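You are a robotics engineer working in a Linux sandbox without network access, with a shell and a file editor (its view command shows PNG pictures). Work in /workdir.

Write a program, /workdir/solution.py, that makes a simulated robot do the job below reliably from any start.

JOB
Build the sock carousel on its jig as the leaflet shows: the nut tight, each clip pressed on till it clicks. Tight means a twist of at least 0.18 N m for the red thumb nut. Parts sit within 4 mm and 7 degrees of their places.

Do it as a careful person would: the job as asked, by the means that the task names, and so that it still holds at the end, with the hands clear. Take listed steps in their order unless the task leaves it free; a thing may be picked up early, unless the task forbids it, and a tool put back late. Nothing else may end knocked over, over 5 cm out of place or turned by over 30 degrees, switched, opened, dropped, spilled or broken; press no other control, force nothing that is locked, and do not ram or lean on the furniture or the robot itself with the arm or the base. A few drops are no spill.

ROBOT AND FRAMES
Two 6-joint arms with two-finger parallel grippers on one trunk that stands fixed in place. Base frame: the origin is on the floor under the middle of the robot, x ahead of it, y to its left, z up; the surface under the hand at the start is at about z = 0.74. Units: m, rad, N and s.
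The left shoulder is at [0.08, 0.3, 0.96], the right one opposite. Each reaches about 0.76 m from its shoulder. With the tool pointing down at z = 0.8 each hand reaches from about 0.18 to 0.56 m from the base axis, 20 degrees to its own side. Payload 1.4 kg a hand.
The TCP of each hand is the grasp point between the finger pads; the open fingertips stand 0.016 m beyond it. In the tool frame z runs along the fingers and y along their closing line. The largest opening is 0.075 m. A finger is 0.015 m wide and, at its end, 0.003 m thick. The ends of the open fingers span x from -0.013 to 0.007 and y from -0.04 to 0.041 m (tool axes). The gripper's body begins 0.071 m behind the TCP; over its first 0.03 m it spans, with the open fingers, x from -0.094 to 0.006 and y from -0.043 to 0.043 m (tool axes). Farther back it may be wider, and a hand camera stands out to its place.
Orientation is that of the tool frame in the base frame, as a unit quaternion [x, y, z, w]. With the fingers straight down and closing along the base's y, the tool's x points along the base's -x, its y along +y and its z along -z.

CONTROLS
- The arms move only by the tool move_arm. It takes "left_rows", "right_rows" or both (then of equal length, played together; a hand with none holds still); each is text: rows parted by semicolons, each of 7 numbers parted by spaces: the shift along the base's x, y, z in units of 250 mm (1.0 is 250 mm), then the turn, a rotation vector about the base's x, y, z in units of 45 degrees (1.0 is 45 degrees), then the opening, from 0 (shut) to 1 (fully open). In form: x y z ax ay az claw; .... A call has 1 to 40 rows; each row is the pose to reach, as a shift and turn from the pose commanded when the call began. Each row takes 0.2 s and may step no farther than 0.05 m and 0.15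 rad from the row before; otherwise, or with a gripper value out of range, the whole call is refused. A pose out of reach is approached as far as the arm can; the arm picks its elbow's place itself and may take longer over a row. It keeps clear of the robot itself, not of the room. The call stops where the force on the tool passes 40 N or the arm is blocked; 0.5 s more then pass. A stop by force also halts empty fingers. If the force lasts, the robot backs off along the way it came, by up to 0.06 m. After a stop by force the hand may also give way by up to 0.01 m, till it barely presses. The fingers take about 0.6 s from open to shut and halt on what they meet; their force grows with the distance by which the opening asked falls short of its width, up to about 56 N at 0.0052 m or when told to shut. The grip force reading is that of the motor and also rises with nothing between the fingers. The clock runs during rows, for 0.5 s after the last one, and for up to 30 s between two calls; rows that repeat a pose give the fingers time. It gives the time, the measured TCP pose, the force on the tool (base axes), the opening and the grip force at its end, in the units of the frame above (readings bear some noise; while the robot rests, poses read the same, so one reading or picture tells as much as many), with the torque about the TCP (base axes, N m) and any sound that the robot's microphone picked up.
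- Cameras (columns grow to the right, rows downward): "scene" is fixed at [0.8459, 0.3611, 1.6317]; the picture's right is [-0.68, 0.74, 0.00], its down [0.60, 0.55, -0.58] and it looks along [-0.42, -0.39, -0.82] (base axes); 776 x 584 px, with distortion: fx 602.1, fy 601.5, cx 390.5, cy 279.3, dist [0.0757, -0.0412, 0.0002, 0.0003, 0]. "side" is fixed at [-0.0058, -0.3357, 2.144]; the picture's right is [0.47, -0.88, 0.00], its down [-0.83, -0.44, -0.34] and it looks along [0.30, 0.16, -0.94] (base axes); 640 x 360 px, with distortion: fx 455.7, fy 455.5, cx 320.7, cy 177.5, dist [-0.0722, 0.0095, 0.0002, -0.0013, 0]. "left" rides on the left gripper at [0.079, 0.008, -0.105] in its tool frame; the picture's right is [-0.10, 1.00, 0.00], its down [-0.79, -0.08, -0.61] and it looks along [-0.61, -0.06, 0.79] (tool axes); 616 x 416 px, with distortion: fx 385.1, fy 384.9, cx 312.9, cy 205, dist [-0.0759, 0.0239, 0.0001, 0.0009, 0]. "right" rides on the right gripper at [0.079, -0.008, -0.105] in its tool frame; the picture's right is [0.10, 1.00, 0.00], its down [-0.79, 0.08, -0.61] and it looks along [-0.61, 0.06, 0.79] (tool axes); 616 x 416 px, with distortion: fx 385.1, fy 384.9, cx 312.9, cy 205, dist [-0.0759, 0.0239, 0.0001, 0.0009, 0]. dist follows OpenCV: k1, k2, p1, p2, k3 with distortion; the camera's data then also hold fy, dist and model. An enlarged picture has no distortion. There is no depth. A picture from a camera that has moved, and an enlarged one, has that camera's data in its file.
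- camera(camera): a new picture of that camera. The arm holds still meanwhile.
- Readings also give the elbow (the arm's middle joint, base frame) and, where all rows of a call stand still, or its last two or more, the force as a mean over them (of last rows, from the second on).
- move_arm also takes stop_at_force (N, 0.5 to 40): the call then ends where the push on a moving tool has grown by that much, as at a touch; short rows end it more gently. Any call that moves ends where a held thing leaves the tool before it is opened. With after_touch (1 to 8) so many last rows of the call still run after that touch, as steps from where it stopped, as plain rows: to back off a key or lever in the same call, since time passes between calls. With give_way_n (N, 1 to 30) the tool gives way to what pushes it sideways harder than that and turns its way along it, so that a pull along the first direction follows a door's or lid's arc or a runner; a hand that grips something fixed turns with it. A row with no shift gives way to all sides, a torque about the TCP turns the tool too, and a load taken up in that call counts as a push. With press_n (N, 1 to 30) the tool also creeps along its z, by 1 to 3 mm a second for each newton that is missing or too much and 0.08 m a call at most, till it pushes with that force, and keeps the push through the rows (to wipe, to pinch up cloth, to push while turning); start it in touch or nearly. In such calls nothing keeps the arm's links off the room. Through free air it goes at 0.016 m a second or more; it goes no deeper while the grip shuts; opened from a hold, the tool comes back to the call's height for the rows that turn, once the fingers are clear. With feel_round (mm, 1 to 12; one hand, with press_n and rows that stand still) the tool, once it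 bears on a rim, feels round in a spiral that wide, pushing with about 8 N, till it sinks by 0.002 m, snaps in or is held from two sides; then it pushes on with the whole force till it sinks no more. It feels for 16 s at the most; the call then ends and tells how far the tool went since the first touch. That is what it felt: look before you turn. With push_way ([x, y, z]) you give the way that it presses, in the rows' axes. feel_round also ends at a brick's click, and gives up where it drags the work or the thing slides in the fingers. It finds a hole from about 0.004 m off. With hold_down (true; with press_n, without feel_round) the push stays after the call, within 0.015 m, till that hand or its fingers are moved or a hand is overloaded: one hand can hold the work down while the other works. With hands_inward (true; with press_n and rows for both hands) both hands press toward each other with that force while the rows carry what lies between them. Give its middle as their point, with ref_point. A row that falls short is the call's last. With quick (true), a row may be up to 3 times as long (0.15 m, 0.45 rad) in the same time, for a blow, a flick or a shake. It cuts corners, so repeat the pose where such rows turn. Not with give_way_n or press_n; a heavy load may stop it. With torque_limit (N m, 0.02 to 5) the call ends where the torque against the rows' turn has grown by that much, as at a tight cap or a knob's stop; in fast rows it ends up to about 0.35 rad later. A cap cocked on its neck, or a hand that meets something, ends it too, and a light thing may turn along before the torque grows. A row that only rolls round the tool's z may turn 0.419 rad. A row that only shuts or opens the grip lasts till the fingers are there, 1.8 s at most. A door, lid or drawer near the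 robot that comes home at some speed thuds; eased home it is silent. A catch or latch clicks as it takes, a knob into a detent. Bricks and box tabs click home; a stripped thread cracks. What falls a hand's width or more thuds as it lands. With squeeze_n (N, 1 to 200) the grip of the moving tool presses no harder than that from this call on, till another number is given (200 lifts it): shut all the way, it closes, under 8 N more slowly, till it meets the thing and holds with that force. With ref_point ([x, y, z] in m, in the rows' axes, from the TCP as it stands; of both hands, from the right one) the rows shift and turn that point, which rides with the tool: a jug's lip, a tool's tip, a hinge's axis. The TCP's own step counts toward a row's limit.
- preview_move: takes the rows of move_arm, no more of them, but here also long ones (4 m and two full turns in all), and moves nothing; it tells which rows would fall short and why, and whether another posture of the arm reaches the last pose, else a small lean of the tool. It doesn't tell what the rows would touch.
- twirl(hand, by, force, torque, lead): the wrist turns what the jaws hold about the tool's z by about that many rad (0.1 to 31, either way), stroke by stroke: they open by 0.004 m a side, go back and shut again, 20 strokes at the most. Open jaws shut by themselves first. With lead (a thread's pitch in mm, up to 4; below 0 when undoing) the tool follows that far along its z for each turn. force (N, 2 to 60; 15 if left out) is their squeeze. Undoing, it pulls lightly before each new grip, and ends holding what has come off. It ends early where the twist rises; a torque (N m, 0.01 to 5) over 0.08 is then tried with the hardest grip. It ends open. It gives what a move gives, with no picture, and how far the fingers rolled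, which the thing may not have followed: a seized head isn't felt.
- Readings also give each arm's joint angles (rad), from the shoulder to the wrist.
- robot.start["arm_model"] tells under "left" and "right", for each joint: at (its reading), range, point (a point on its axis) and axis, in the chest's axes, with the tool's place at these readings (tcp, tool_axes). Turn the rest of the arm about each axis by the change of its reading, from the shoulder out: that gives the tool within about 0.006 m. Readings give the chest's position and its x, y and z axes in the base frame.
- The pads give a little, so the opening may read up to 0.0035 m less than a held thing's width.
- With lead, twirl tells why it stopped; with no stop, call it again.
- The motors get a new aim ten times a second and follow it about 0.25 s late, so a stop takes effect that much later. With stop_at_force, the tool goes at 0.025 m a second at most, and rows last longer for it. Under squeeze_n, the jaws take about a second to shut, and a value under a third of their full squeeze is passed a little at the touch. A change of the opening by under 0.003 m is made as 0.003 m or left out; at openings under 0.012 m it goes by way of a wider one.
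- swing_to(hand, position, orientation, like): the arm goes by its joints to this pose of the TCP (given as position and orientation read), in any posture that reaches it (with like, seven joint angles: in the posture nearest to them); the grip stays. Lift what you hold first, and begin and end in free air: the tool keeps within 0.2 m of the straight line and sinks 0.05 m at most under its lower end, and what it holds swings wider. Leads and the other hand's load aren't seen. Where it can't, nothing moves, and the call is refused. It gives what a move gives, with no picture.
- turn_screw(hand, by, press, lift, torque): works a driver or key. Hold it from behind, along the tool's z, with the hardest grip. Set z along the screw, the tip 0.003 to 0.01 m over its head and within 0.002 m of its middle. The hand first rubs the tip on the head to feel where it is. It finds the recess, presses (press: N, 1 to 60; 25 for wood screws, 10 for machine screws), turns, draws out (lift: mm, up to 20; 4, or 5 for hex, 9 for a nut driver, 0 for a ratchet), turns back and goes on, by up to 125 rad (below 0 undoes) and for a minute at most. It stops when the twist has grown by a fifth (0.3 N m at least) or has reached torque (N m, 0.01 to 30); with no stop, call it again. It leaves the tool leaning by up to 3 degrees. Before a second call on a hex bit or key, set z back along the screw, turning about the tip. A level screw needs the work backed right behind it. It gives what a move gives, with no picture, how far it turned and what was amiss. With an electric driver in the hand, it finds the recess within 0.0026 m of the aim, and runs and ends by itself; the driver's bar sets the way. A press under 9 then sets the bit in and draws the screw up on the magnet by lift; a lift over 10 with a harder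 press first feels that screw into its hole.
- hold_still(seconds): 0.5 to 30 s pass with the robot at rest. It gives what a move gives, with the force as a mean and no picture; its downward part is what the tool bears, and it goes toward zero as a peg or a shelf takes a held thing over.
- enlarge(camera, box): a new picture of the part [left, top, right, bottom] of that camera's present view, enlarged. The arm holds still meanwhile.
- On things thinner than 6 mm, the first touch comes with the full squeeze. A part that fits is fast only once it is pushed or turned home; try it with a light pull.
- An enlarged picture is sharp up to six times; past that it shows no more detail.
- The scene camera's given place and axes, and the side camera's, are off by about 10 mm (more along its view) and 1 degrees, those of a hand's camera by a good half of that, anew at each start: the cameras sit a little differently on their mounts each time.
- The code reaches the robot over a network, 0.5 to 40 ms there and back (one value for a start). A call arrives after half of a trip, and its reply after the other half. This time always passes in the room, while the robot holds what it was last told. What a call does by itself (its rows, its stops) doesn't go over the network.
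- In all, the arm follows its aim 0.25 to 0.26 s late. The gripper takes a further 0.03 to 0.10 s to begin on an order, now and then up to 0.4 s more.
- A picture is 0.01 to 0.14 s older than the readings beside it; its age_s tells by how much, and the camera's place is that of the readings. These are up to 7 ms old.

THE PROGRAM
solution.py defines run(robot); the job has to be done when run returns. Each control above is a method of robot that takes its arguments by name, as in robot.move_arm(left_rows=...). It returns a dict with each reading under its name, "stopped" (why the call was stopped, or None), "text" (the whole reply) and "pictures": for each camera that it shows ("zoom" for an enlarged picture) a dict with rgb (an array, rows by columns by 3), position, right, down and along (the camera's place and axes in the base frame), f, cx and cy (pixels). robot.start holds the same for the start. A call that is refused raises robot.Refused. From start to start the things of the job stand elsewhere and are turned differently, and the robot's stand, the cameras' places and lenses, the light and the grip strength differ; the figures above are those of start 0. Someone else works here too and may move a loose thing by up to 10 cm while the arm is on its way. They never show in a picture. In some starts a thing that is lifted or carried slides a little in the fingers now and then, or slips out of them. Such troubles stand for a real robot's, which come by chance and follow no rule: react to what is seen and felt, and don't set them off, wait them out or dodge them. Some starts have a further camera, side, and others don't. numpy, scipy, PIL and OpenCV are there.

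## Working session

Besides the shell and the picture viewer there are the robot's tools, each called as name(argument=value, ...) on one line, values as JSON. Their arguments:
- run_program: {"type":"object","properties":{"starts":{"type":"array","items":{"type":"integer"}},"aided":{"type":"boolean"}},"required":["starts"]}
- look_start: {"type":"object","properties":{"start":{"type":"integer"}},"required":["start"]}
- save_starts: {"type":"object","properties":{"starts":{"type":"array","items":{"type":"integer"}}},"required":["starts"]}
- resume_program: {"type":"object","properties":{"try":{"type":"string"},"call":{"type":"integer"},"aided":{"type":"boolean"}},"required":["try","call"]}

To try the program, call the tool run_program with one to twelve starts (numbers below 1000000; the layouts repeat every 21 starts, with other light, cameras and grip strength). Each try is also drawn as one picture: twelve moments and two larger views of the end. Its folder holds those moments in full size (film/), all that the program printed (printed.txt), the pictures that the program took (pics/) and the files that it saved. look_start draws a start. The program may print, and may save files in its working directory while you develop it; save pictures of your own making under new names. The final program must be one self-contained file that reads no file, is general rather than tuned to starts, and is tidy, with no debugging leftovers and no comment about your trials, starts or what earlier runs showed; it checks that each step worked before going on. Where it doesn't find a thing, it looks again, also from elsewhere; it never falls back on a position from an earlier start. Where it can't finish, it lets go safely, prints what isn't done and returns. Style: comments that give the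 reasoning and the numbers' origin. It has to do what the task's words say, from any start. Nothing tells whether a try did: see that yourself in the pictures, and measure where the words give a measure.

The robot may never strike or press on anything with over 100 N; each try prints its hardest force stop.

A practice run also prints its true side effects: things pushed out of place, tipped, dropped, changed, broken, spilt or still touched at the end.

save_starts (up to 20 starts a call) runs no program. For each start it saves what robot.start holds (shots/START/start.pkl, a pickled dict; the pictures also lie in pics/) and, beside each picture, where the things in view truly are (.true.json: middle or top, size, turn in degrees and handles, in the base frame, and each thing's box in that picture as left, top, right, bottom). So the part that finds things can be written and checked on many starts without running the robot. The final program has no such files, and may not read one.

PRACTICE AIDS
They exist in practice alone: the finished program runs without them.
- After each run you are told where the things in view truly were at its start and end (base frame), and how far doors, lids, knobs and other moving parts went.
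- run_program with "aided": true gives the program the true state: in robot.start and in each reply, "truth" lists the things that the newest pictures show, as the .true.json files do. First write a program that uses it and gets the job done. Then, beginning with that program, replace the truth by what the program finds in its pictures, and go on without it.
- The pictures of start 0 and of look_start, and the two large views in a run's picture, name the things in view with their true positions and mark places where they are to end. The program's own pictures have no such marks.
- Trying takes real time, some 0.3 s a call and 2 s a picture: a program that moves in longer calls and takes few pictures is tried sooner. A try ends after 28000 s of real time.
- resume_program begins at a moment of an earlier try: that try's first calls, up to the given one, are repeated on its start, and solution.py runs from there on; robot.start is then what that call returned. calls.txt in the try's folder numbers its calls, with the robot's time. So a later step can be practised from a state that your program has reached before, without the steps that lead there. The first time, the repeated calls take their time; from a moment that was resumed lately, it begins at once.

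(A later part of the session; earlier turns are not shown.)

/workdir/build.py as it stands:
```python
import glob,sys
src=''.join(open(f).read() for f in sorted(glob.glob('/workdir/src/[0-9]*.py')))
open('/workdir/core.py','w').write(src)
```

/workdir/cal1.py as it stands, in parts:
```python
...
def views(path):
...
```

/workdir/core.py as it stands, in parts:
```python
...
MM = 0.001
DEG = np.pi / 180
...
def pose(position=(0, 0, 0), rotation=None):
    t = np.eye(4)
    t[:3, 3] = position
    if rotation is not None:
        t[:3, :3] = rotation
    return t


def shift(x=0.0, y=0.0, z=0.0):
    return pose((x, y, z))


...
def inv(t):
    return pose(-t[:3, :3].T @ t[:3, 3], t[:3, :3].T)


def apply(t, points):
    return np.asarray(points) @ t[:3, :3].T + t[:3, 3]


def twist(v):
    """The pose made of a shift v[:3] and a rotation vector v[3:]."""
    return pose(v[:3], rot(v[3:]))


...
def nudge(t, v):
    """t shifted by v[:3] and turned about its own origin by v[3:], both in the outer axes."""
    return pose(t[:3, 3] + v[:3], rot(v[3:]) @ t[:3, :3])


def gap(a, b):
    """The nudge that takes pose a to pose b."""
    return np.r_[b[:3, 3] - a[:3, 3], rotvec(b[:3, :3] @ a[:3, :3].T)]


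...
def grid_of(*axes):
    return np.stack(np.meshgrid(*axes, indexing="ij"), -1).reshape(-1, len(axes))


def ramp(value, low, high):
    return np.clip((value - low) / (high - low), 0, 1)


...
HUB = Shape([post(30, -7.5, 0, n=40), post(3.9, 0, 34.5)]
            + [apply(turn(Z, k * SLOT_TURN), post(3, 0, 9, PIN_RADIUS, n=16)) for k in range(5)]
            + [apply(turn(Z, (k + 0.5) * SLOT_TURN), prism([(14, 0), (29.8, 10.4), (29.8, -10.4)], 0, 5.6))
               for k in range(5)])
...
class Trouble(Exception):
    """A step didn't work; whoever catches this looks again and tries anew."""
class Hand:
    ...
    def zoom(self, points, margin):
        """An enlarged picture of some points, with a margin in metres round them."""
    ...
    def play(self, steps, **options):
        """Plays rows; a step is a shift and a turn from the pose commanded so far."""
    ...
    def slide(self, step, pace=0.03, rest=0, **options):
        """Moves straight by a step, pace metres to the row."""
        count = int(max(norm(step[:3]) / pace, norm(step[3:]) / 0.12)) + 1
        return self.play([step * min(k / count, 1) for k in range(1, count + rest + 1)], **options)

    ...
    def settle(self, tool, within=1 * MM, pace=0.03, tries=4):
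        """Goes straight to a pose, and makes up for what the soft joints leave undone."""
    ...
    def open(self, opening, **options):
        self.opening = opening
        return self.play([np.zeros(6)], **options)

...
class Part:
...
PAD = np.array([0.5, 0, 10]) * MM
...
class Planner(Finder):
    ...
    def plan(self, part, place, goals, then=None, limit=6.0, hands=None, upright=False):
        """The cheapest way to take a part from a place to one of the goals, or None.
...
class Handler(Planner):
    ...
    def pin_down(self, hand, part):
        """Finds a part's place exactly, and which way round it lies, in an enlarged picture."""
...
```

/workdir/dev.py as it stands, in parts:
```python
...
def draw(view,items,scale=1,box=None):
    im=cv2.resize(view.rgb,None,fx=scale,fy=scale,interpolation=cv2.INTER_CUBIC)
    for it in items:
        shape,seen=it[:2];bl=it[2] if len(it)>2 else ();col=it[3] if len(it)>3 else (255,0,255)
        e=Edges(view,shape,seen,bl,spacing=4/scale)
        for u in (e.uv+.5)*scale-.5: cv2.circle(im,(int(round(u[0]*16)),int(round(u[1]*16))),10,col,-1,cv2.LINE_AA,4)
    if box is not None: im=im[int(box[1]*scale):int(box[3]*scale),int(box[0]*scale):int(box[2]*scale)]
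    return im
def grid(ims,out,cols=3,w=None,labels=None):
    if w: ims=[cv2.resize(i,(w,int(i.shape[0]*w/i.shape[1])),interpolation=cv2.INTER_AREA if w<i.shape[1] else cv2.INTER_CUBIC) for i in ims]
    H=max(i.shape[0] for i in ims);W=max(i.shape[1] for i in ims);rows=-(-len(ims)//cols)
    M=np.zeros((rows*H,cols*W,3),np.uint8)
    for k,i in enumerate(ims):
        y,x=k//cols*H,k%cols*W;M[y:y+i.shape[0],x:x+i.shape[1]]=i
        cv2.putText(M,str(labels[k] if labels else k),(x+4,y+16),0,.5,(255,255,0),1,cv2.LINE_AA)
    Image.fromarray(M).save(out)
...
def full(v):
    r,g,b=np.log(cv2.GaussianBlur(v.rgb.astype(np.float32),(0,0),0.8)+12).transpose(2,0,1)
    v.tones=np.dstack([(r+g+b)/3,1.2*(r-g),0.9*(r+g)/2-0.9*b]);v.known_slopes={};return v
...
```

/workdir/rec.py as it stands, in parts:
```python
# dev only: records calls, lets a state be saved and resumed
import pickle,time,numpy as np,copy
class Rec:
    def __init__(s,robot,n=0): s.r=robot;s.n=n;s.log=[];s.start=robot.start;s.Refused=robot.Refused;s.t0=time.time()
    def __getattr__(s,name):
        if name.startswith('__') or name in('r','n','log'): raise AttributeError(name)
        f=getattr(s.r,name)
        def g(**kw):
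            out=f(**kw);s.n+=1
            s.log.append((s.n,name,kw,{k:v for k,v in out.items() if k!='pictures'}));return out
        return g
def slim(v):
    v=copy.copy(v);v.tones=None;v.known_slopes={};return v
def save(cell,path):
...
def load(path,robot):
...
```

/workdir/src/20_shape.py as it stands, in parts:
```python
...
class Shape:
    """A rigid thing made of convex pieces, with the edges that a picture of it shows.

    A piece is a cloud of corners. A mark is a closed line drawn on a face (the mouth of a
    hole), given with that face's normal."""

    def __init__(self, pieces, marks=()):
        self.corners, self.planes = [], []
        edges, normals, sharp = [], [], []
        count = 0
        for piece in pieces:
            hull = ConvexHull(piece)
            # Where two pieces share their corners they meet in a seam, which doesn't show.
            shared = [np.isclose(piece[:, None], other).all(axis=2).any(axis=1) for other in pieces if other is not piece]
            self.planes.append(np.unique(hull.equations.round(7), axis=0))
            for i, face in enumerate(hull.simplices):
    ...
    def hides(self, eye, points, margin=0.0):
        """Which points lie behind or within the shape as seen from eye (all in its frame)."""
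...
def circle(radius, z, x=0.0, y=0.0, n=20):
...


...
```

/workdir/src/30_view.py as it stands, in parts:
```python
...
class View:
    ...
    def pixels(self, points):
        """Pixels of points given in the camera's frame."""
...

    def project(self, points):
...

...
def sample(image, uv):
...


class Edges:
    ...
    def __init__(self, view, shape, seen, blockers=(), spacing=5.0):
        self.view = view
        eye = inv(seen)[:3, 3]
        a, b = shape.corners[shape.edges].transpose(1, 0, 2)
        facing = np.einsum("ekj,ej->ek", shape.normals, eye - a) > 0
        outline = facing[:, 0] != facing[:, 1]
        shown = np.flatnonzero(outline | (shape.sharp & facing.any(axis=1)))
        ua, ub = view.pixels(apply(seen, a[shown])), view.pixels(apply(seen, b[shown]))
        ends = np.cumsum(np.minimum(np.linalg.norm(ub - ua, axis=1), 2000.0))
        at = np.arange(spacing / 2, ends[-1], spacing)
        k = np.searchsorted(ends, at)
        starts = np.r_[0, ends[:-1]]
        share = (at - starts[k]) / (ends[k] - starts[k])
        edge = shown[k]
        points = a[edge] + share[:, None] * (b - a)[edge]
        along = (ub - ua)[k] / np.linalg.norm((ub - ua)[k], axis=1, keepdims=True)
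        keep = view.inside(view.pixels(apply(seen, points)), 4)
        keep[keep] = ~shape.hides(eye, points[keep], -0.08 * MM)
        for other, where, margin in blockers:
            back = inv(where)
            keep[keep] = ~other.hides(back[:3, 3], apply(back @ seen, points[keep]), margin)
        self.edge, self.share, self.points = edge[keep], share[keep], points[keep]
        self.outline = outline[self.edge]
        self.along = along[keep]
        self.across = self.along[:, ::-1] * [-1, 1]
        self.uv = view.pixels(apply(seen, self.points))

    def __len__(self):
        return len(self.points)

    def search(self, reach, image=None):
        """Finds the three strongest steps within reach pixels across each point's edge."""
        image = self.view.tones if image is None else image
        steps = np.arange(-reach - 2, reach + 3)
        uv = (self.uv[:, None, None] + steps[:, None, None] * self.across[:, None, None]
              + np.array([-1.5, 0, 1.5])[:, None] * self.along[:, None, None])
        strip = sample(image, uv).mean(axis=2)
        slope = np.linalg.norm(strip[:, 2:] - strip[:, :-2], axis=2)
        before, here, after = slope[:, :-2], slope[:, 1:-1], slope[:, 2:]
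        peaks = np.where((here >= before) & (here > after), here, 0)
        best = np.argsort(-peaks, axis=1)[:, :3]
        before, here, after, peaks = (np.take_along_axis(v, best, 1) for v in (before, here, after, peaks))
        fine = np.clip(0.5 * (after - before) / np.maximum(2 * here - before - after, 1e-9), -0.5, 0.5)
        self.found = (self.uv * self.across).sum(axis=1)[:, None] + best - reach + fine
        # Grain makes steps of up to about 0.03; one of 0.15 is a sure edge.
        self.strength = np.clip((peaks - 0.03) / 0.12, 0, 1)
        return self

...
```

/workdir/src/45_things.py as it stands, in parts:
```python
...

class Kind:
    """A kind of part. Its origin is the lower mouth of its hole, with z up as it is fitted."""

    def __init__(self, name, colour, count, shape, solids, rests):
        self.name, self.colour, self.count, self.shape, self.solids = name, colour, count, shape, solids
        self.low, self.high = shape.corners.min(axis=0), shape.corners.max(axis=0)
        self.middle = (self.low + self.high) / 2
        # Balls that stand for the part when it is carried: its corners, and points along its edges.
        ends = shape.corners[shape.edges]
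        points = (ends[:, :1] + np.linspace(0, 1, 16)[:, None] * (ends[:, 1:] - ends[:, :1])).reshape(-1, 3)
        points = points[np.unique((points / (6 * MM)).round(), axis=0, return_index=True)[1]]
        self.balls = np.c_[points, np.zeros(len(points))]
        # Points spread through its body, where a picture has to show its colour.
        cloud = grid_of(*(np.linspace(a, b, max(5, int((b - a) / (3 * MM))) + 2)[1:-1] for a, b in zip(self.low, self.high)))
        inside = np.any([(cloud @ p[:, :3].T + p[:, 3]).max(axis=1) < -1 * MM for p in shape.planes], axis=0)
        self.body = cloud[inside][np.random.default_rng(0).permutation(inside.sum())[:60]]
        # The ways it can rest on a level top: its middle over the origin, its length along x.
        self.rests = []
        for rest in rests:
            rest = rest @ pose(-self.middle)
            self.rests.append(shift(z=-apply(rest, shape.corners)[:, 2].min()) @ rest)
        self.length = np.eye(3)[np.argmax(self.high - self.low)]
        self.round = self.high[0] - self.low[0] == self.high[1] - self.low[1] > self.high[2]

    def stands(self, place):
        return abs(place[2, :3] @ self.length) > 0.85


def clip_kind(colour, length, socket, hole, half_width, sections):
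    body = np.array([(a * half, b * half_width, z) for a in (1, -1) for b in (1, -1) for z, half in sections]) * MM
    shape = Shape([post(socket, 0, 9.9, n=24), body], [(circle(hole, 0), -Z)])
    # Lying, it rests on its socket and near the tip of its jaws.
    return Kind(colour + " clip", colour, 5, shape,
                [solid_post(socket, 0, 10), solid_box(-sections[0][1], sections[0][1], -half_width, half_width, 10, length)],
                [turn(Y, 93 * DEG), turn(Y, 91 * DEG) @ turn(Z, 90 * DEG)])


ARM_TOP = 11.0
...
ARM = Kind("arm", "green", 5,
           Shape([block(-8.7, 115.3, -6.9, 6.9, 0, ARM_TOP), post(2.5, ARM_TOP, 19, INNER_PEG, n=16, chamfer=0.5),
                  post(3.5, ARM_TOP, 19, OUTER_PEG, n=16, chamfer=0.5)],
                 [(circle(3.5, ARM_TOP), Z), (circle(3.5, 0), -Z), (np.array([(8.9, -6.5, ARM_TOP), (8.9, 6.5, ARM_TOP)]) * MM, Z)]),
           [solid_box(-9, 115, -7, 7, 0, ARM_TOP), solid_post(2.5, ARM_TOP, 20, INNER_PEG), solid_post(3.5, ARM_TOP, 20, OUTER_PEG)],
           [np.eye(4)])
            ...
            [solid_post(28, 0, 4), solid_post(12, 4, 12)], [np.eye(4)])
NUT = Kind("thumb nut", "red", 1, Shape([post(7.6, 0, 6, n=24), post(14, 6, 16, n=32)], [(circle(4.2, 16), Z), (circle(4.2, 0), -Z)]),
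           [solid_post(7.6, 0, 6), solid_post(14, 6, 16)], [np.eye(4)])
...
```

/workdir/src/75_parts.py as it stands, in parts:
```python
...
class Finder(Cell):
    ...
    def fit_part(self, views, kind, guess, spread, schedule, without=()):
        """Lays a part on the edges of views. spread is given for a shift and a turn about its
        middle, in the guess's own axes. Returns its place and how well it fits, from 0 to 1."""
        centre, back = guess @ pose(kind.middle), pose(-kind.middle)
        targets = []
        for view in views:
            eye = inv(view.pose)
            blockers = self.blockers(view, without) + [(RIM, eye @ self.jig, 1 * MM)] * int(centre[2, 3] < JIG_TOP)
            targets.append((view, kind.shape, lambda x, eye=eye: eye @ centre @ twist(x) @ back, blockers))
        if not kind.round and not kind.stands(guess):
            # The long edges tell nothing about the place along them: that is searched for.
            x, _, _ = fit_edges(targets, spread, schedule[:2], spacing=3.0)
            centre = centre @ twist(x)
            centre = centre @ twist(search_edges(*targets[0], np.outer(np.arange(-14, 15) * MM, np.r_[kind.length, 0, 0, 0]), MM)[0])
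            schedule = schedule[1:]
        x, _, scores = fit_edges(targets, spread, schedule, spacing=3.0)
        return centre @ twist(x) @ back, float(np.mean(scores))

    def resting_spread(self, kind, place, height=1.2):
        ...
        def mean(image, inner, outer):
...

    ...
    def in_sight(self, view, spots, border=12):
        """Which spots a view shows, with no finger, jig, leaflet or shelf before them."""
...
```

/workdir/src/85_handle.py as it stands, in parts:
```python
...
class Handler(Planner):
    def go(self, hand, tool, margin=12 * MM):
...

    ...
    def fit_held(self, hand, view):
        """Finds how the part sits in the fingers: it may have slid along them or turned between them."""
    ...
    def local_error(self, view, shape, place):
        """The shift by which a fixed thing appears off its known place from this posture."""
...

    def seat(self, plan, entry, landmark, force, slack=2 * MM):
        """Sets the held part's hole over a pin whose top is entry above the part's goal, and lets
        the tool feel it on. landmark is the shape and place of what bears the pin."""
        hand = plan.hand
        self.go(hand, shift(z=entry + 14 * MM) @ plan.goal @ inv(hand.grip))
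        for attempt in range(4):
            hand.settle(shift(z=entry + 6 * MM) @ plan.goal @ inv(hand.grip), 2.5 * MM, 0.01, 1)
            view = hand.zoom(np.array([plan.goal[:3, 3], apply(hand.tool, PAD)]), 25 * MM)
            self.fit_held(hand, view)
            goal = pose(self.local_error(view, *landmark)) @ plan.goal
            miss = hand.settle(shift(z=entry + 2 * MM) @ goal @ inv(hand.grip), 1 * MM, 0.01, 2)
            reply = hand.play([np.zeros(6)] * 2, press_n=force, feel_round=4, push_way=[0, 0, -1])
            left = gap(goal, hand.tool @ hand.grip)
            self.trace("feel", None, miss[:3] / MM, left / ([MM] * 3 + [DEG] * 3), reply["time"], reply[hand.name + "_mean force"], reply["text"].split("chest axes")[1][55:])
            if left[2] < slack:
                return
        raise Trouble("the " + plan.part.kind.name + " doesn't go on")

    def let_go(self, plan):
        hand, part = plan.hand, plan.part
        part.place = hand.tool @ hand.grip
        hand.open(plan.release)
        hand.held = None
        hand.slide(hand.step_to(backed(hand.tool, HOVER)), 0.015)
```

```bash
cd /workdir && d=$(ls -d runs/* | tail -1); echo $d; sort -s -k1,1 $d/trace.txt | cut -c1-200
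```

```text
runs/011_start2
A [ 2.1  0.9 11.4] [ 5.9  0.5 10.7] [ 5.7  0.2 10.4] -- [-1.5  1.6 -0.4]
A [ 0.6  1.6 10.9] [ 2.9  2.7 10.3] [2.2 2.1 9.9] -- [ 1.  -2.9  2.3]
A [-0.3  1.  12.2] [ 4.7  0.2 10.6] [ 3.4 -1.9  9.8] -- [-1.4  1.7 -0.6]
A [-1.8 -0.4 12.3] [ 2.1 -1.4 10.4] [ 1.4 -2.1  9.7] -- [-1.  -0.7  1.8]
A [ 0.5 -2.1 11.8] [ 2.4 -2.9 10.3] [ 1.9 -3.4 10.2] -- [-0.5 -0.6  0.8]
A [ 1.3 -0.6 11.4] [2.4 0.2 6.2] [ 1.3 -0.3  1.8] IN [ 1.8 -1.7  0.3]
B [ 1.4  1.1 11.1] [ 3.7  0.8 10.2] [ 2.  -1.   9.7] -- [-1.3 -0.5  3.8]
B [ 0.1  1.5 12.2] [ 1.2  0.8 10.4] [0.1 0.5 9.6] -- [-1.  -0.5  3.5]
B [-2.1  1.6 11.8] [ 1.7 -1.8  4.4] [ 0.7 -0.8  1. ] IN [-1.3 -0.1 -0.3]
B [-1.5 -0.8 12.5] [ 1.7 -2.8  7.7] [ 0.6 -2.2  2.1] IN [-1.6 -0.2 -0.1]
B [ 0.2 -2.3 12.1] [ 2.5 -2.9 10.3] [ 2.1 -3.3  9.8] -- [-1.8 -0.2  4.2]
B [ 0.5 -1.2 11.9] [ 5.1 -4.  11. ] [ 3.8 -5.6 10.4] -- [ 0.6 -2.1  0.2]
D [ 1.8  0.2 11. ] [ 4.3  0.3 10.5] [ 3.8 -0.5  9.9] -- [ 2.1 -2.5  4.3]
D [ 0.2  1.7 12.4] [3.  1.  9.9] [2.5 0.2 9.1] -- [ 2.3 -3.4  5.8]
D [-2.   1.7 11.4] [0.3 2.4 6.3] [-0.4  0.4  2.5] IN [ 0.  -1.5  0.2]
D [-2.2 -0.4 11.7] [-1.4  1.5  1.2] [-1.6  0.4  0.5] IN [ 2.9 -1.9  2.1]
D [ 0.  -1.1 11. ] [-0.1  1.7  1.3] [-0.3  0.9  1. ] IN [-0.6 -1.2  1.9]
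D [ 1.7 -1.  10.5] [1.3 1.2 2.1] [1.3 0.8 1.6] IN [ 2.4 -1.9  1.2]
F [ 2.2  0.9 10.7] [ 1.6  0.2 10.2] [2.3 0.5 9.3] -- [ 1.4 -1.5  5.4]
F [ 0.6  2.  11.3] [ 2.   0.9 10.1] [2.7 1.2 9.4] -- [ 2.4 -2.8  4.9]
F [-2.1  1.5 12.1] [-2.5  0.5  2. ] [-2.4  0.3  1. ] IN [ 1.9 -1.   0. ]
F [-2.  -0.2 11.9] [-2.3  0.5  5.6] [-2.2 -0.3  1.7] IN [ 0.4 -0.5 -0.3]
F [-1.2 -1.9 11.4] [-2.   0.   3.5] [-0.8 -0.9  0.7] IN [ 0.6 -1.6  0.8]
F [-0.3 -1.1 11.2] [-0.5  0.6  3.5] [1.1 0.7 0.6] IN [ 1.5 -1.3  0.2]
```

```bash
cd /workdir
python - <<'E'
s=open('src/85_handle.py').read()
i=s.index('    def seat(');j=s.index('    def let_go')
s=s[:i]+'''    def aim(self, plan, entry, landmark):
        """Brings the held part's hole just over its pin, whose top is entry above the part's goal.
        landmark is the shape and place of what bears the pin. Returns the goal as seen from there."""
        hand = plan.hand
        hand.settle(shift(z=entry + 7 * MM) @ plan.goal @ inv(hand.grip), 2.5 * MM, 0.01, 2)
        view = hand.zoom(np.array([plan.goal[:3, 3], apply(hand.tool, PAD)]), 25 * MM)
        self.fit_held(hand, view)
        goal = pose(self.local_error(view, *landmark)) @ plan.goal
        hand.settle(shift(z=entry + 3 * MM) @ goal @ inv(hand.grip), 1.2 * MM, 0.01, 2)
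        return goal

    def tap_on(self, hand, goal, entry, sink):
        """Taps the part on the pin till it sinks. Each move ends about 1 mm off at random, and a part
        that is pressed on the pin's top sticks there; so it is lifted between taps, and each tap
        goes where the hole is likeliest after the misses so far. Tells whether it sank."""
        spots = grid_of(*[np.arange(-4, 4.1, 0.25) * MM] * 2)
        belief = np.exp(-(spots ** 2).sum(axis=1) / (2 * (1.2 * MM) ** 2))
        up = 0.0
        for _ in range(12):
            here = gap(goal, hand.tool @ hand.grip)
            chance = cv2.GaussianBlur(belief.reshape(33, 33), (0, 0), 3)
            aside = np.r_[spots[chance.argmax()] - here[:2], 0, 0, 0, 0]
            # The arm gives about 1 mm for each newton: a tap aims 6 mm too deep.
            down = np.r_[0, 0, 0 if up else entry - 6 * MM - here[2], 0, 0, 0]
            rise = np.r_[0, 0, up, 0, 0, 0]
            hand.play([rise, rise + aside, aside + down, aside + down][0 if up else 1:])
            up = 10 * MM
            here = gap(goal, hand.tool @ hand.grip)
            self.trace("tap", None, here[:2] / MM, (here[2] - entry) / MM, hand.reply[hand.name + "_wrist_force"])
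            if here[2] < entry - sink:
                return True
            belief *= 1 - 0.7 * np.exp(-((spots - here[:2]) ** 2).sum(axis=1) / (2 * (0.7 * MM) ** 2))
        hand.slide(np.r_[0, 0, 14 * MM, 0, 0, 0])
        return False

    def lower(self, hand, goal):
        """Slides a part down its pin till it rests, and takes the push off again."""
        for _ in range(3):
            height = gap(goal, hand.tool @ hand.grip)[2]
            hand.slide(np.r_[0, 0, -height - 5 * MM, 0, 0, 0], 6 * MM, rest=1)
            left = gap(goal, hand.tool @ hand.grip)
            self.trace("lower", None, left / ([MM] * 3 + [DEG] * 3), hand.reply[hand.name + "_wrist_force"])
            if left[2] < 1.5 * MM:
                return True
        return False

    def seat(self, plan, entry, landmark):
        hand = plan.hand
        self.go(hand, shift(z=entry + 16 * MM) @ plan.goal @ inv(hand.grip))
        for attempt in range(3):
            goal = self.aim(plan, entry, landmark)
            if self.tap_on(hand, goal, entry, 2.5 * MM):
                return goal
        raise Trouble("the " + plan.part.kind.name + " doesn't go on")

'''+s[j:]
open('src/85_handle.py','w').write(s)
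s=open('runs/009_start2/solution.py').read()
s=s.replace("c.seat(pl,9*MM,(HUB,c.jig),10);done(pl)","c.lower(pl.hand,c.seat(pl,9*MM,(HUB,c.jig)));done(pl)").replace("c.seat(pl,23.5*MM,(HUB,c.jig),10);done(pl)","c.lower(pl.hand,c.seat(pl,23.5*MM,(HUB,c.jig)));done(pl)")
s=s.replace("      c.seat(pl,0,(HUB,c.jig),8,3*MM)\n","      c.go(pl.hand,shift(z=.016)@pl.goal@inv(pl.hand.grip));pl.goal=c.aim(pl,0,(HUB,c.jig))\n")
open('solution.py','w').write(s)
E
python build.py
```

```text
(no output)
```

resume_program(try="006_start2", call=76)

```text
start 2: the program crashed; ended at 237 s after 104 calls; force stops 0; side effects: none; picture: runs/012_start2/film.png
truly, at the start (base frame, m): carousel arm middle [0.364, 0.24, 0.75], turned 120.0 degrees; carousel arm middle [0.477, 0.269, 0.75], turned 130.0 degrees; carousel arm middle [0.332, 0.343, 0.75], turned -161.0 degrees; carousel arm middle [0.223, 0.476, 0.75], turned 22.0 degrees; carousel arm middle [0.417, 0.485, 0.75], turned 81.0 degrees; clamp disc middle [0.335, 0.455, 0.746], turned -21.0 degrees; red thumb nut middle [0.636, 0.311, 0.748], turned 156.0 degrees; yellow sock clip middle [0.434, -0.331, 0.747], turned -133.0 degrees; yellow sock clip middle [0.178, -0.096, 0.746], turned 103.0 degrees; yellow sock clip middle [0.504, -0.066, 0.746], turned 2.0 degrees; yellow sock clip middle [0.478, -0.247, 0.758], turned -16.0 degrees; yellow sock clip middle [0.327, -0.152, 0.746], turned 2.0 degrees; blue sock clip middle [0.382, -0.259, 0.76], turned -76.0 degrees; blue sock clip middle [0.316, -0.355, 0.748], turned -64.0 degrees; blue sock clip middle [0.178, -0.334, 0.748], turned 47.0 degrees; blue sock clip middle [0.526, -0.149, 0.748], turned -86.0 degrees
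truly, at the end (base frame, m): carousel arm middle [0.364, 0.24, 0.75], turned 120.0 degrees; carousel arm middle [0.293, 0.09, 0.831], turned 148.0 degrees; carousel arm middle [0.388, 0.121, 0.83], turned 72.0 degrees; carousel arm middle [0.306, 0.007, 0.83], turned -145.0 degrees; carousel arm middle [0.438, 0.052, 0.83], turned 0.0 degrees; clamp disc middle [0.335, 0.455, 0.746], turned -21.0 degrees; red thumb nut middle [0.636, 0.311, 0.748], turned 156.0 degrees; yellow sock clip middle [0.434, -0.331, 0.747], turned -133.0 degrees; yellow sock clip middle [0.504, -0.066, 0.746], turned 2.0 degrees; yellow sock clip middle [0.478, -0.247, 0.758], turned -16.0 degrees; yellow sock clip middle [0.327, -0.152, 0.746], turned 2.0 degrees; blue sock clip middle [0.382, -0.259, 0.76], turned -76.0 degrees; blue sock clip middle [0.316, -0.355, 0.748], turned -64.0 degrees; blue sock clip middle [0.178, -0.334, 0.748], turned 47.0 degrees; blue sock clip middle [0.526, -0.149, 0.748], turned -86.0 degrees; blue sock clip middle [0.487, -0.106, 0.748], turned -120.0 degrees
Traceback (most recent call last):
  File "solution.py", line 19, in run
    pl=get(ARM,[g for g in goals if not any(p.fitted and norm(p.place[:3,3]-g[:3,3])<.005 for p in c.parts)])
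  File "solution.py", line 11, in get
    pl=min(filter(None,[c.plan(p,p.place,goals,**kw) for p in c.parts if p.kind is kind and not p.fitted]),key=lambda p:p.cost)
ValueError: min() iterable argument is empty
```

```bash
cd /workdir && d=$(ls -d runs/* | tail -1); echo $d; cat $d/trace.txt | cut -c1-200
```

```text
runs/012_start2
76 plan 0.0 left 0.0 [21.48  0.   16.8 ] 1.0
79 pin [0.73 0.67]
83 take [ 0.12  0.57  1.01  3.15  0.31 -3.54] 0.0132 58.9 [0.7, -0.1, -0.1]
87 held 0.66 [-0.52  0.25  1.04  0.62  0.36  0.  ]
87 target 0.2 [ 1.15 -3.71 -0.02]
89 tap [ 0.35 -0.59] 0.1017 [3.3, -2.4, 5.1]
90 tap [-0.36  0.04] 0.1434 [3.0, -1.7, 5.5]
91 tap [-0.97  1.04] -0.1863 [0.5, -0.7, 4.4]
92 tap [-0.16  0.4 ] -0.2516 [-0.2, 0.0, 3.9]
93 tap [ 1.13 -0.28] -0.1295 [-1.4, 0.7, 3.6]
94 tap [ 1.24 -0.48] 0.1638 [2.2, -1.8, 3.8]
95 tap [-0.41  0.75] -0.0827 [0.9, -1.1, 4.1]
96 tap [-1.45 -0.66] 0.1891 [1.9, -0.8, 4.8]
97 tap [-1.44 -0.49] -0.1963 [0.2, -0.1, 4.6]
98 tap [0.35 0.57] -0.165 [-0.6, -0.5, 3.6]
99 tap [ 1.78 -0.71] 0.1989 [-0.1, -0.3, 3.1]
100 tap [ 2.33 -1.04] -0.1589 [-1.3, 0.6, 4.0]
103 held 0.68 [-0.03 -0.01  0.01  0.01  0.01  0.13]
103 target 0.45 [ 1.   -0.88  0.  ]
106 tap [-0.52  0.74] -0.1195 [1.5, -2.3, 5.9]
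107 tap [-0.52  0.7 ] -0.0266 [1.3, -1.6, 3.9]
108 tap [-1.06  0.69] -0.163 [-0.4, 0.5, 3.3]
109 tap [ 1.1  -0.86] -1.033 [-1.6, 1.0, 2.9]
110 tap [ 1.07 -1.2 ] -3.7022 [-0.1, 0.1, 0.2]
111 lower [ 1.78 -0.35 -0.1   0.15 -0.42  0.27] [-0.3, -0.9, 3.2]
114 after
114 plan 0.0 left 0.0 [22.52 -0.   16.93] -1.0
118 pin [0.71 0.55]
122 take [ 0.23  0.55  1.33  1.19 -1.18 -2.07] 0.0129 58.7 [1.4, 0.9, 0.3]
127 held 0.7 [ 1.1   0.7  -0.52  0.19 -0.17  0.16]
127 target 0.41 [ 0.81 -0.41  0.45]
130 tap [-0.8  0.8] -5.6796 [0.6, -0.5, 0.1]
131 lower [-0.43  1.05  1.24 -0.13 -0.1   0.1 ] [1.7, -0.9, 3.3]
134 after
134 plan 0.0 left 0.0 [21.52 -0.01 16.92] 1.0
137 pin [0.56 0.55]
140 take [ 0.17 -0.54  0.28 -0.31 -1.27  1.29] 0.0132 59.6 [1.6, -0.7, 0.6]
145 held 0.63 [-5.86  0.1   5.59 -0.22 -3.43 -0.72]
145 target 0.48 [ 1.19  1.53 -0.02]
148 tap [-0.74  0.93] -3.7765 [0.4, -0.1, 2.4]
149 lower [ 0.    0.49  4.61 -0.02 -0.01 -0.08] [1.0, -0.5, 7.1]
150 lower [ 0.07  0.41  3.91 -0.02 -0.01 -0.1 ] [0.5, 0.2, 10.5]
151 lower [ 0.35  0.2   3.11 -0.02 -0.   -0.11] [1.1, -0.4, 15.0]
154 after
154 plan 0.0526 left 24.0 [26.53  0.03 17.41] -0.9134
157 pin [0.62 0.63]
157 plan 0.0 left 0.0 [21.6   0.   16.72] 1.0
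160 pin [0.68 0.73]
160 plan 0.0296 left 18.0 [25.54  0.01 17.38] -0.9518
163 pin [0.65 0.63]
166 take [-0.65  0.89 -0.38  3.39 -1.72  2.39] 0.0132 59.4 [1.7, 0.3, 1.5]
171 held 0.62 [ 0.44  0.48 -1.27 -0.26  0.2   0.01]
171 target 0.5 [ 0.47 -0.35  0.59]
174 tap [ 1.44 -1.71] -6.1 [0.6, -2.5, 1.6]
175 lower [ 1.48 -1.37  2.18 -0.02 -0.13 -0.3 ] [-1.6, -2.6, 3.0]
176 lower [ 2.31 -0.71  1.65  0.14 -0.5  -0.29] [-3.0, -1.7, 5.9]
177 lower [ 2.38 -0.43  1.1   0.43 -1.13 -0.42] [-2.1, 0.3, 8.7]
180 after
```

View /workdir/runs/012_start2/sheet0.png

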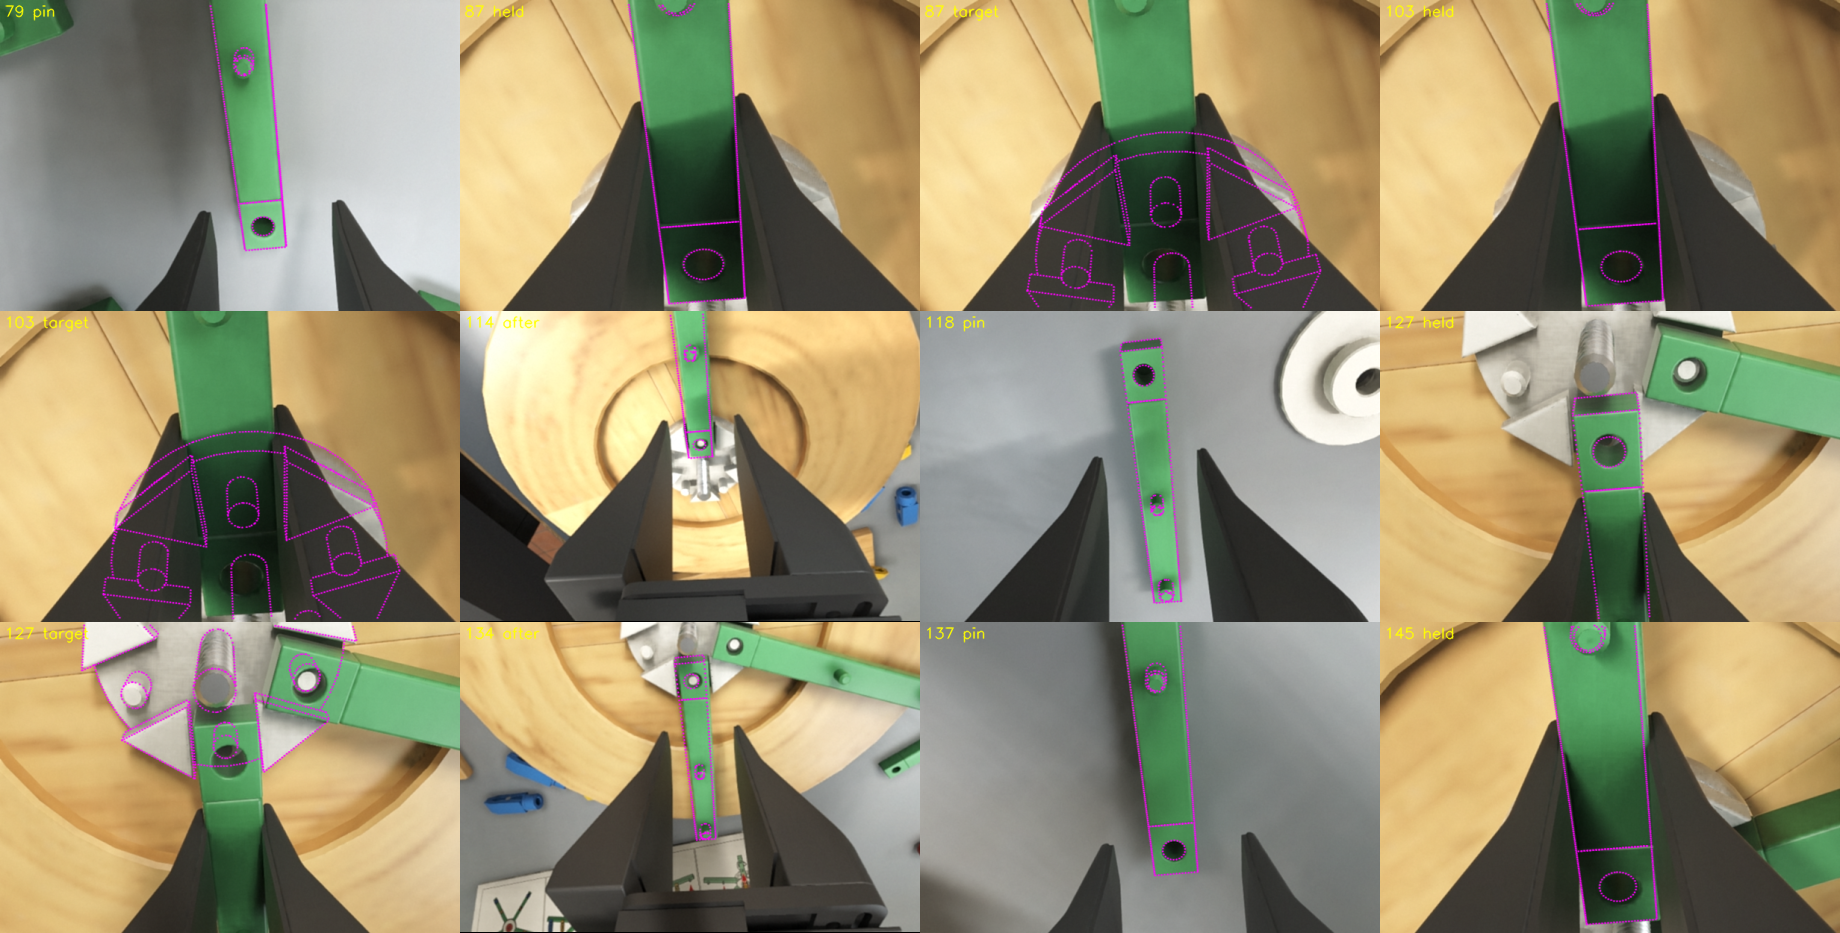

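View /workdir/runs/012_start2/sheet1.png

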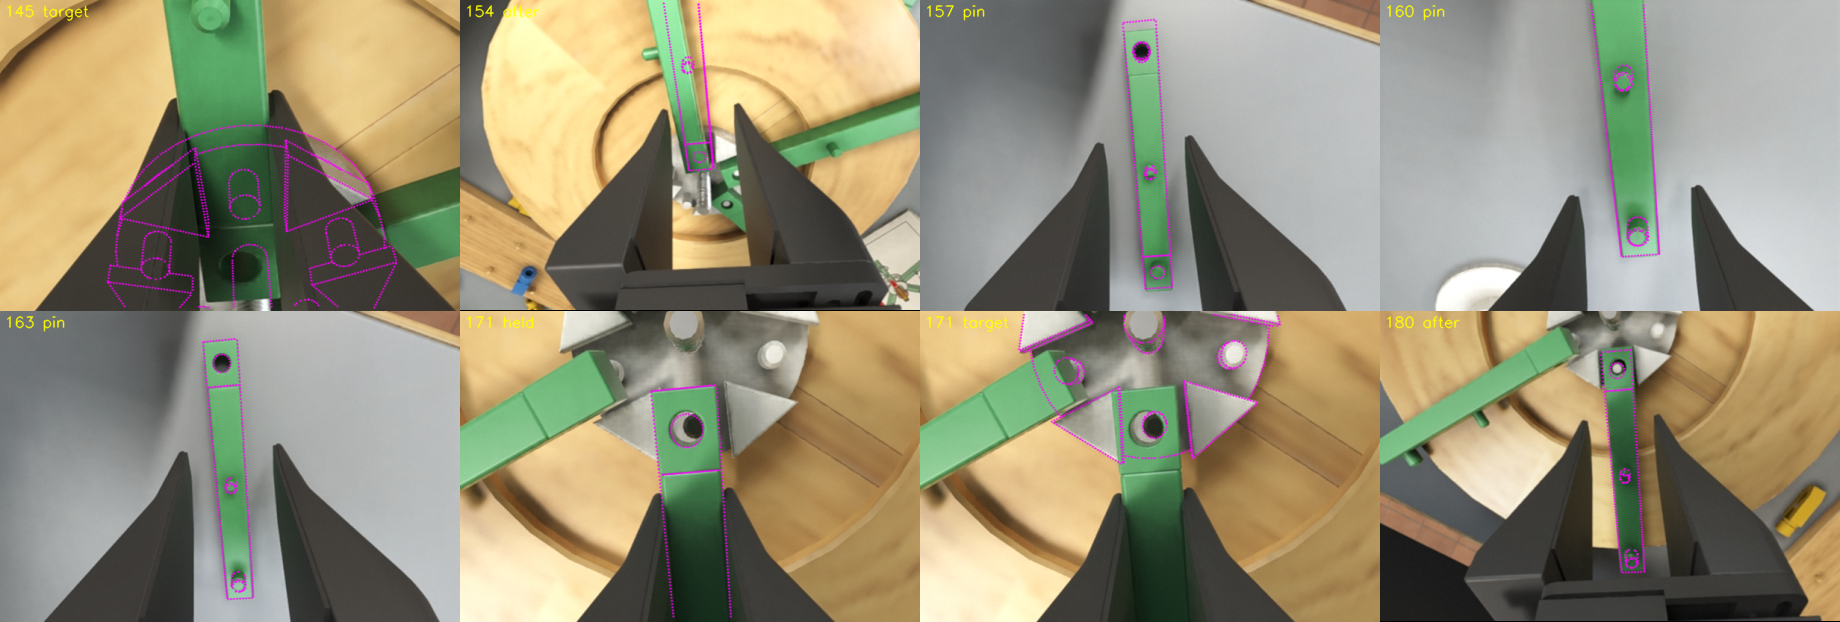

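```bash
cd /workdir && python - <<'E'
def sub(f,a,b):
    s=open(f).read();assert s.count(a)==1,(f,a,s.count(a));open(f,'w').write(s.replace(a,b))
sub('src/20_shape.py','''    hole), given with that face's normal."""

    def __init__(self, pieces, marks=()):
        self.corners, self.planes = [], []''','''    hole), given with that face's normal. tint is the mix of a picture's tones in which the
    thing outdoes all that may be behind it."""

    def __init__(self, pieces, marks=(), tint=None):
        self.corners, self.planes, self.tint = [], [], tint''')
sub('src/30_view.py','''        self.uv = view.pixels(apply(seen, self.points))

''','''        self.uv = view.pixels(apply(seen, self.points))
        # On the silhouette, the side on which the thing lies (1 or -1 along across); elsewhere 0.
        self.inward, self.tint = np.zeros(len(self)), shape.tint
        if shape.tint is not None:
            aside = np.c_[self.across, 0 * self.inward] * 0.6 * MM
            for side in (1, -1):
                self.inward += side * shape.hides(eye, apply(inv(seen), 2 * (apply(seen, self.points) + side * aside)))

''')
sub('src/30_view.py','''        before, here, after = slope[:, :-2]''','''        if self.tint is not None:
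            # On the silhouette only a step into the thing's colour counts, not a shadow or a highlight.
            rise = (strip[:, 2:] - strip[:, :-2]) @ self.tint * self.inward[:, None]
            slope = np.where(self.inward[:, None] != 0, np.minimum(slope, 2.5 * np.maximum(rise, 0)), slope)
        before, here, after = slope[:, :-2]''')
sub('src/30_view.py','''    def search(self, reach, image=None):''','''    def search(self, reach):''')
sub('src/30_view.py','''        image = self.view.tones if image is None else image
''','')
sub('src/30_view.py','sample(image, uv).mean(axis=2)','sample(self.view.tones, uv).mean(axis=2)')
sub('src/45_things.py','''(8.9, 6.5, ARM_TOP)]) * MM, Z)]),''','''(8.9, 6.5, ARM_TOP)]) * MM, Z)], TINT["green"]),''')
sub('src/45_things.py','''(circle(4.2, 0), -Z)]),''','''(circle(4.2, 0), -Z)], TINT["red"]),''')
sub('src/45_things.py','''[(circle(hole, 0), -Z)])''','''[(circle(hole, 0), -Z)], TINT[colour])''')
sub('src/45_things.py','''class Kind:''','''TINT = {"green": np.array([0, -1, 0]), "red": np.array([0, 1, -0.4]), "yellow": np.array([0, -0.6, 0.8]), "blue": np.array([0, -0.4, -0.9])}


class Kind:''')
sub('src/75_parts.py','''        return centre @ twist(x) @ back, float(np.mean(scores))
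''','''        place = centre @ twist(x) @ back
        return place, float(np.mean(scores)) + (self.hole_evidence(views[0], place) if kind is ARM else 0)

    def hole_evidence(self, view, place):
        """An arm's two ends differ in little else than that the hole is dark."""
        points = apply(place, np.array([(0, 0, ARM_TOP), (6, 0, ARM_TOP), (-6, 0, ARM_TOP)]) * MM)
        if place[2, 2] < 0.8 or not self.in_sight(view, points, 2).all():
            return 0.0
        light = sample(view.tones, view.project(points)[:, None])[:, 0, 0]
        return 0.2 * float(ramp(light[1:].mean() - light[0], 0.1, 0.4)) - 0.1
''')
E
python build.py; cat > t.py <<'E'
from dev import *
import rec,sys
n,c=pickle.load(open('s2.pkl','rb'));c.parts=[]
V=pickle.load(open('runs/012_start2/views.pkl','rb'));ims=[]
def tr(s,tag,v,th,*a): print(tag,*a);ims.append(draw(v,[(sh,inv(v.pose)@p) for sh,p in th]))
Handler.trace=tr
h=c.hands['left']
for n,tag,v,P,H in V:
    full(v)
    if tag=='pin':
        h.held=None;h.zoom=lambda *a:v;print(n,end=' ');c.pin_down(h,Part(ARM,P[0]));ims.pop()
    if tag=='held':
        h.held=Part(ARM,np.eye(4));h.grip=H['left'][0];print(n,end=' ');c.fit_held(h,v)
        if n==145:
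            h.grip=nudge(h.grip,np.array([5.86,0,-5.59,0,3.4*DEG/MM,0])*MM);c.fit_held(h,v)
grid(ims[:9],'v/a.png',3)
E
python t.py; python det.py 2>&1 | head -10
```

```text
79 pin [0.83 0.6 ]
87 held 0.65 [-0.516  0.209  1.069  0.838  0.408  0.006]
103 held 0.66 [-0.027 -0.02   0.039  0.019  0.078  0.13 ]
118 pin [0.8  0.68]
127 held 0.67 [ 1.074  0.647 -0.492  0.422 -0.23   0.391]
137 pin [0.71 0.6 ]
145 held 0.56 [-1.154  0.493  1.012  0.646  0.201 -0.456]
held 0.54 [-6.211  0.089  5.565 -0.458 -3.236  0.024]
157 pin [0.63 0.8 ]
160 pin [0.74 0.6 ]
163 pin [0.76 0.54]
171 held 0.62 [ 0.441  0.489 -1.278 -0.259  0.202 -0.064]
5.764034748077393 27
1 c(1,0,0)0 c(3,2,-2)-1 c(-2,3,1)0 c(2,4,-1)0 c(-0,0,-0)1 c(-0,2,1) r(1,3,-0) y(2,0,-1)0/93:93 y(3,-1,-0)-0/93:93 y(3,-1,2)1/91:93 y(-1,-3,-1)-1/93:93 y(0,-3,-0)-1/93:93 b(5,-0,-1)0/92:93 b(6,-4,-1)0/93:93 b(7,-0,-5)-7/85s:93 b(1,1,-1)-1/93:93 EXTRA [('blue clip', array([0.62, 0.2 , 0.76]))]
6.95044469833374 32
2 c(-0,2,-0)-0 c(3,4,-1)-1 c(3,5,-1)-0 c(-0,7,-1)-0 c(3,5,0)-1 c(0,3,1) r(5,4,-0) y(-1,-2,2)91/98s:91 y(-1,-0,-0)-179/93:93 y(-1,-1,-0)-0/93:93 y(-1,-2,1)-20/90:93 y(-2,0,0)-3/95:93 b(-2,-3,2)-179/83:93 b(-1,-2,-1)0/93:93 b(-1,-1,-1)0/93:93 b(-1,-2,-1)0/93:93 EXTRA [('blue clip', array([ 0.49, -0.11,  0.75]))]
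6.5163493156433105 30
3 c(-3,3,-1)1 c(-2,1,-2)1 c(-4,6,-2)-0 c(0,4,1)-1 c(-3,5,0)1 c(-2,3,-0) r(-2,4,-0) y(-0,1,1)3/91s:93 y(1,1,-0)1/93:93 y(2,-4,1)-88/94s:91 y(-0,0,0)-3/91s:93 y(0,0,2)3/95:93 b(1,-0,-1)1/93:93 b(1,-0,1)-0/92:93 b(-2,-5,0)-166/83s:93 b(-0,0,-1)0/93:93 EXTRA [('blue clip', array([ 0.56, -0.08,  0.75]))]
6.6987104415893555 32
13 c(3,2,-1)0 c(2,2,-1)0 c(1,3,-1)-1 c(1,-0,-1)-0 c(0,2,-1)0 c(-1,1,-1) r(-1,0,0) y(0,-5,1)1/91:93 y(4,-4,-7)-128/92:113 y(2,-3,1)1/94:93 y(0,-4,0)-0/91:93 y(2,-6,0)-178/93:93 b(2,-4,-4)-21/96:112 b(0,-1,-5)1/99:93 b(3,-3,1)89/90:91 b(2,-3,0)0/91:93 EXTRA [('blue clip', array([ 0.19, -0.24,  0.75])), ('blue clip', array([ 0.25, -0.5 ,  0.75]))]
5.783893585205078 32
18 c(4,1,-1)0 c(-0,-0,-1)0 c(-0,2,-0)-0 c(3,7,-1)-0 c(5,4,-0)-0 c(0,1,0) r(-1,3,0) y(-1,0,0)-0/91s:93 y(12,5,2)178/89:93 y(-0,0,1)-1/91s:93 y(-0,-2,2)179/91:93 y(0,-1,3)-1/91:93 b(1,-2,-3)-0/95:93 b(-1,1,-1)-2/93:93 b(-1,-1,-1)0/93:93 b(4,-7,-11)2/98:93 EXTRA [('blue clip', array([ 0.23, -0.47,  0.75]))]
```

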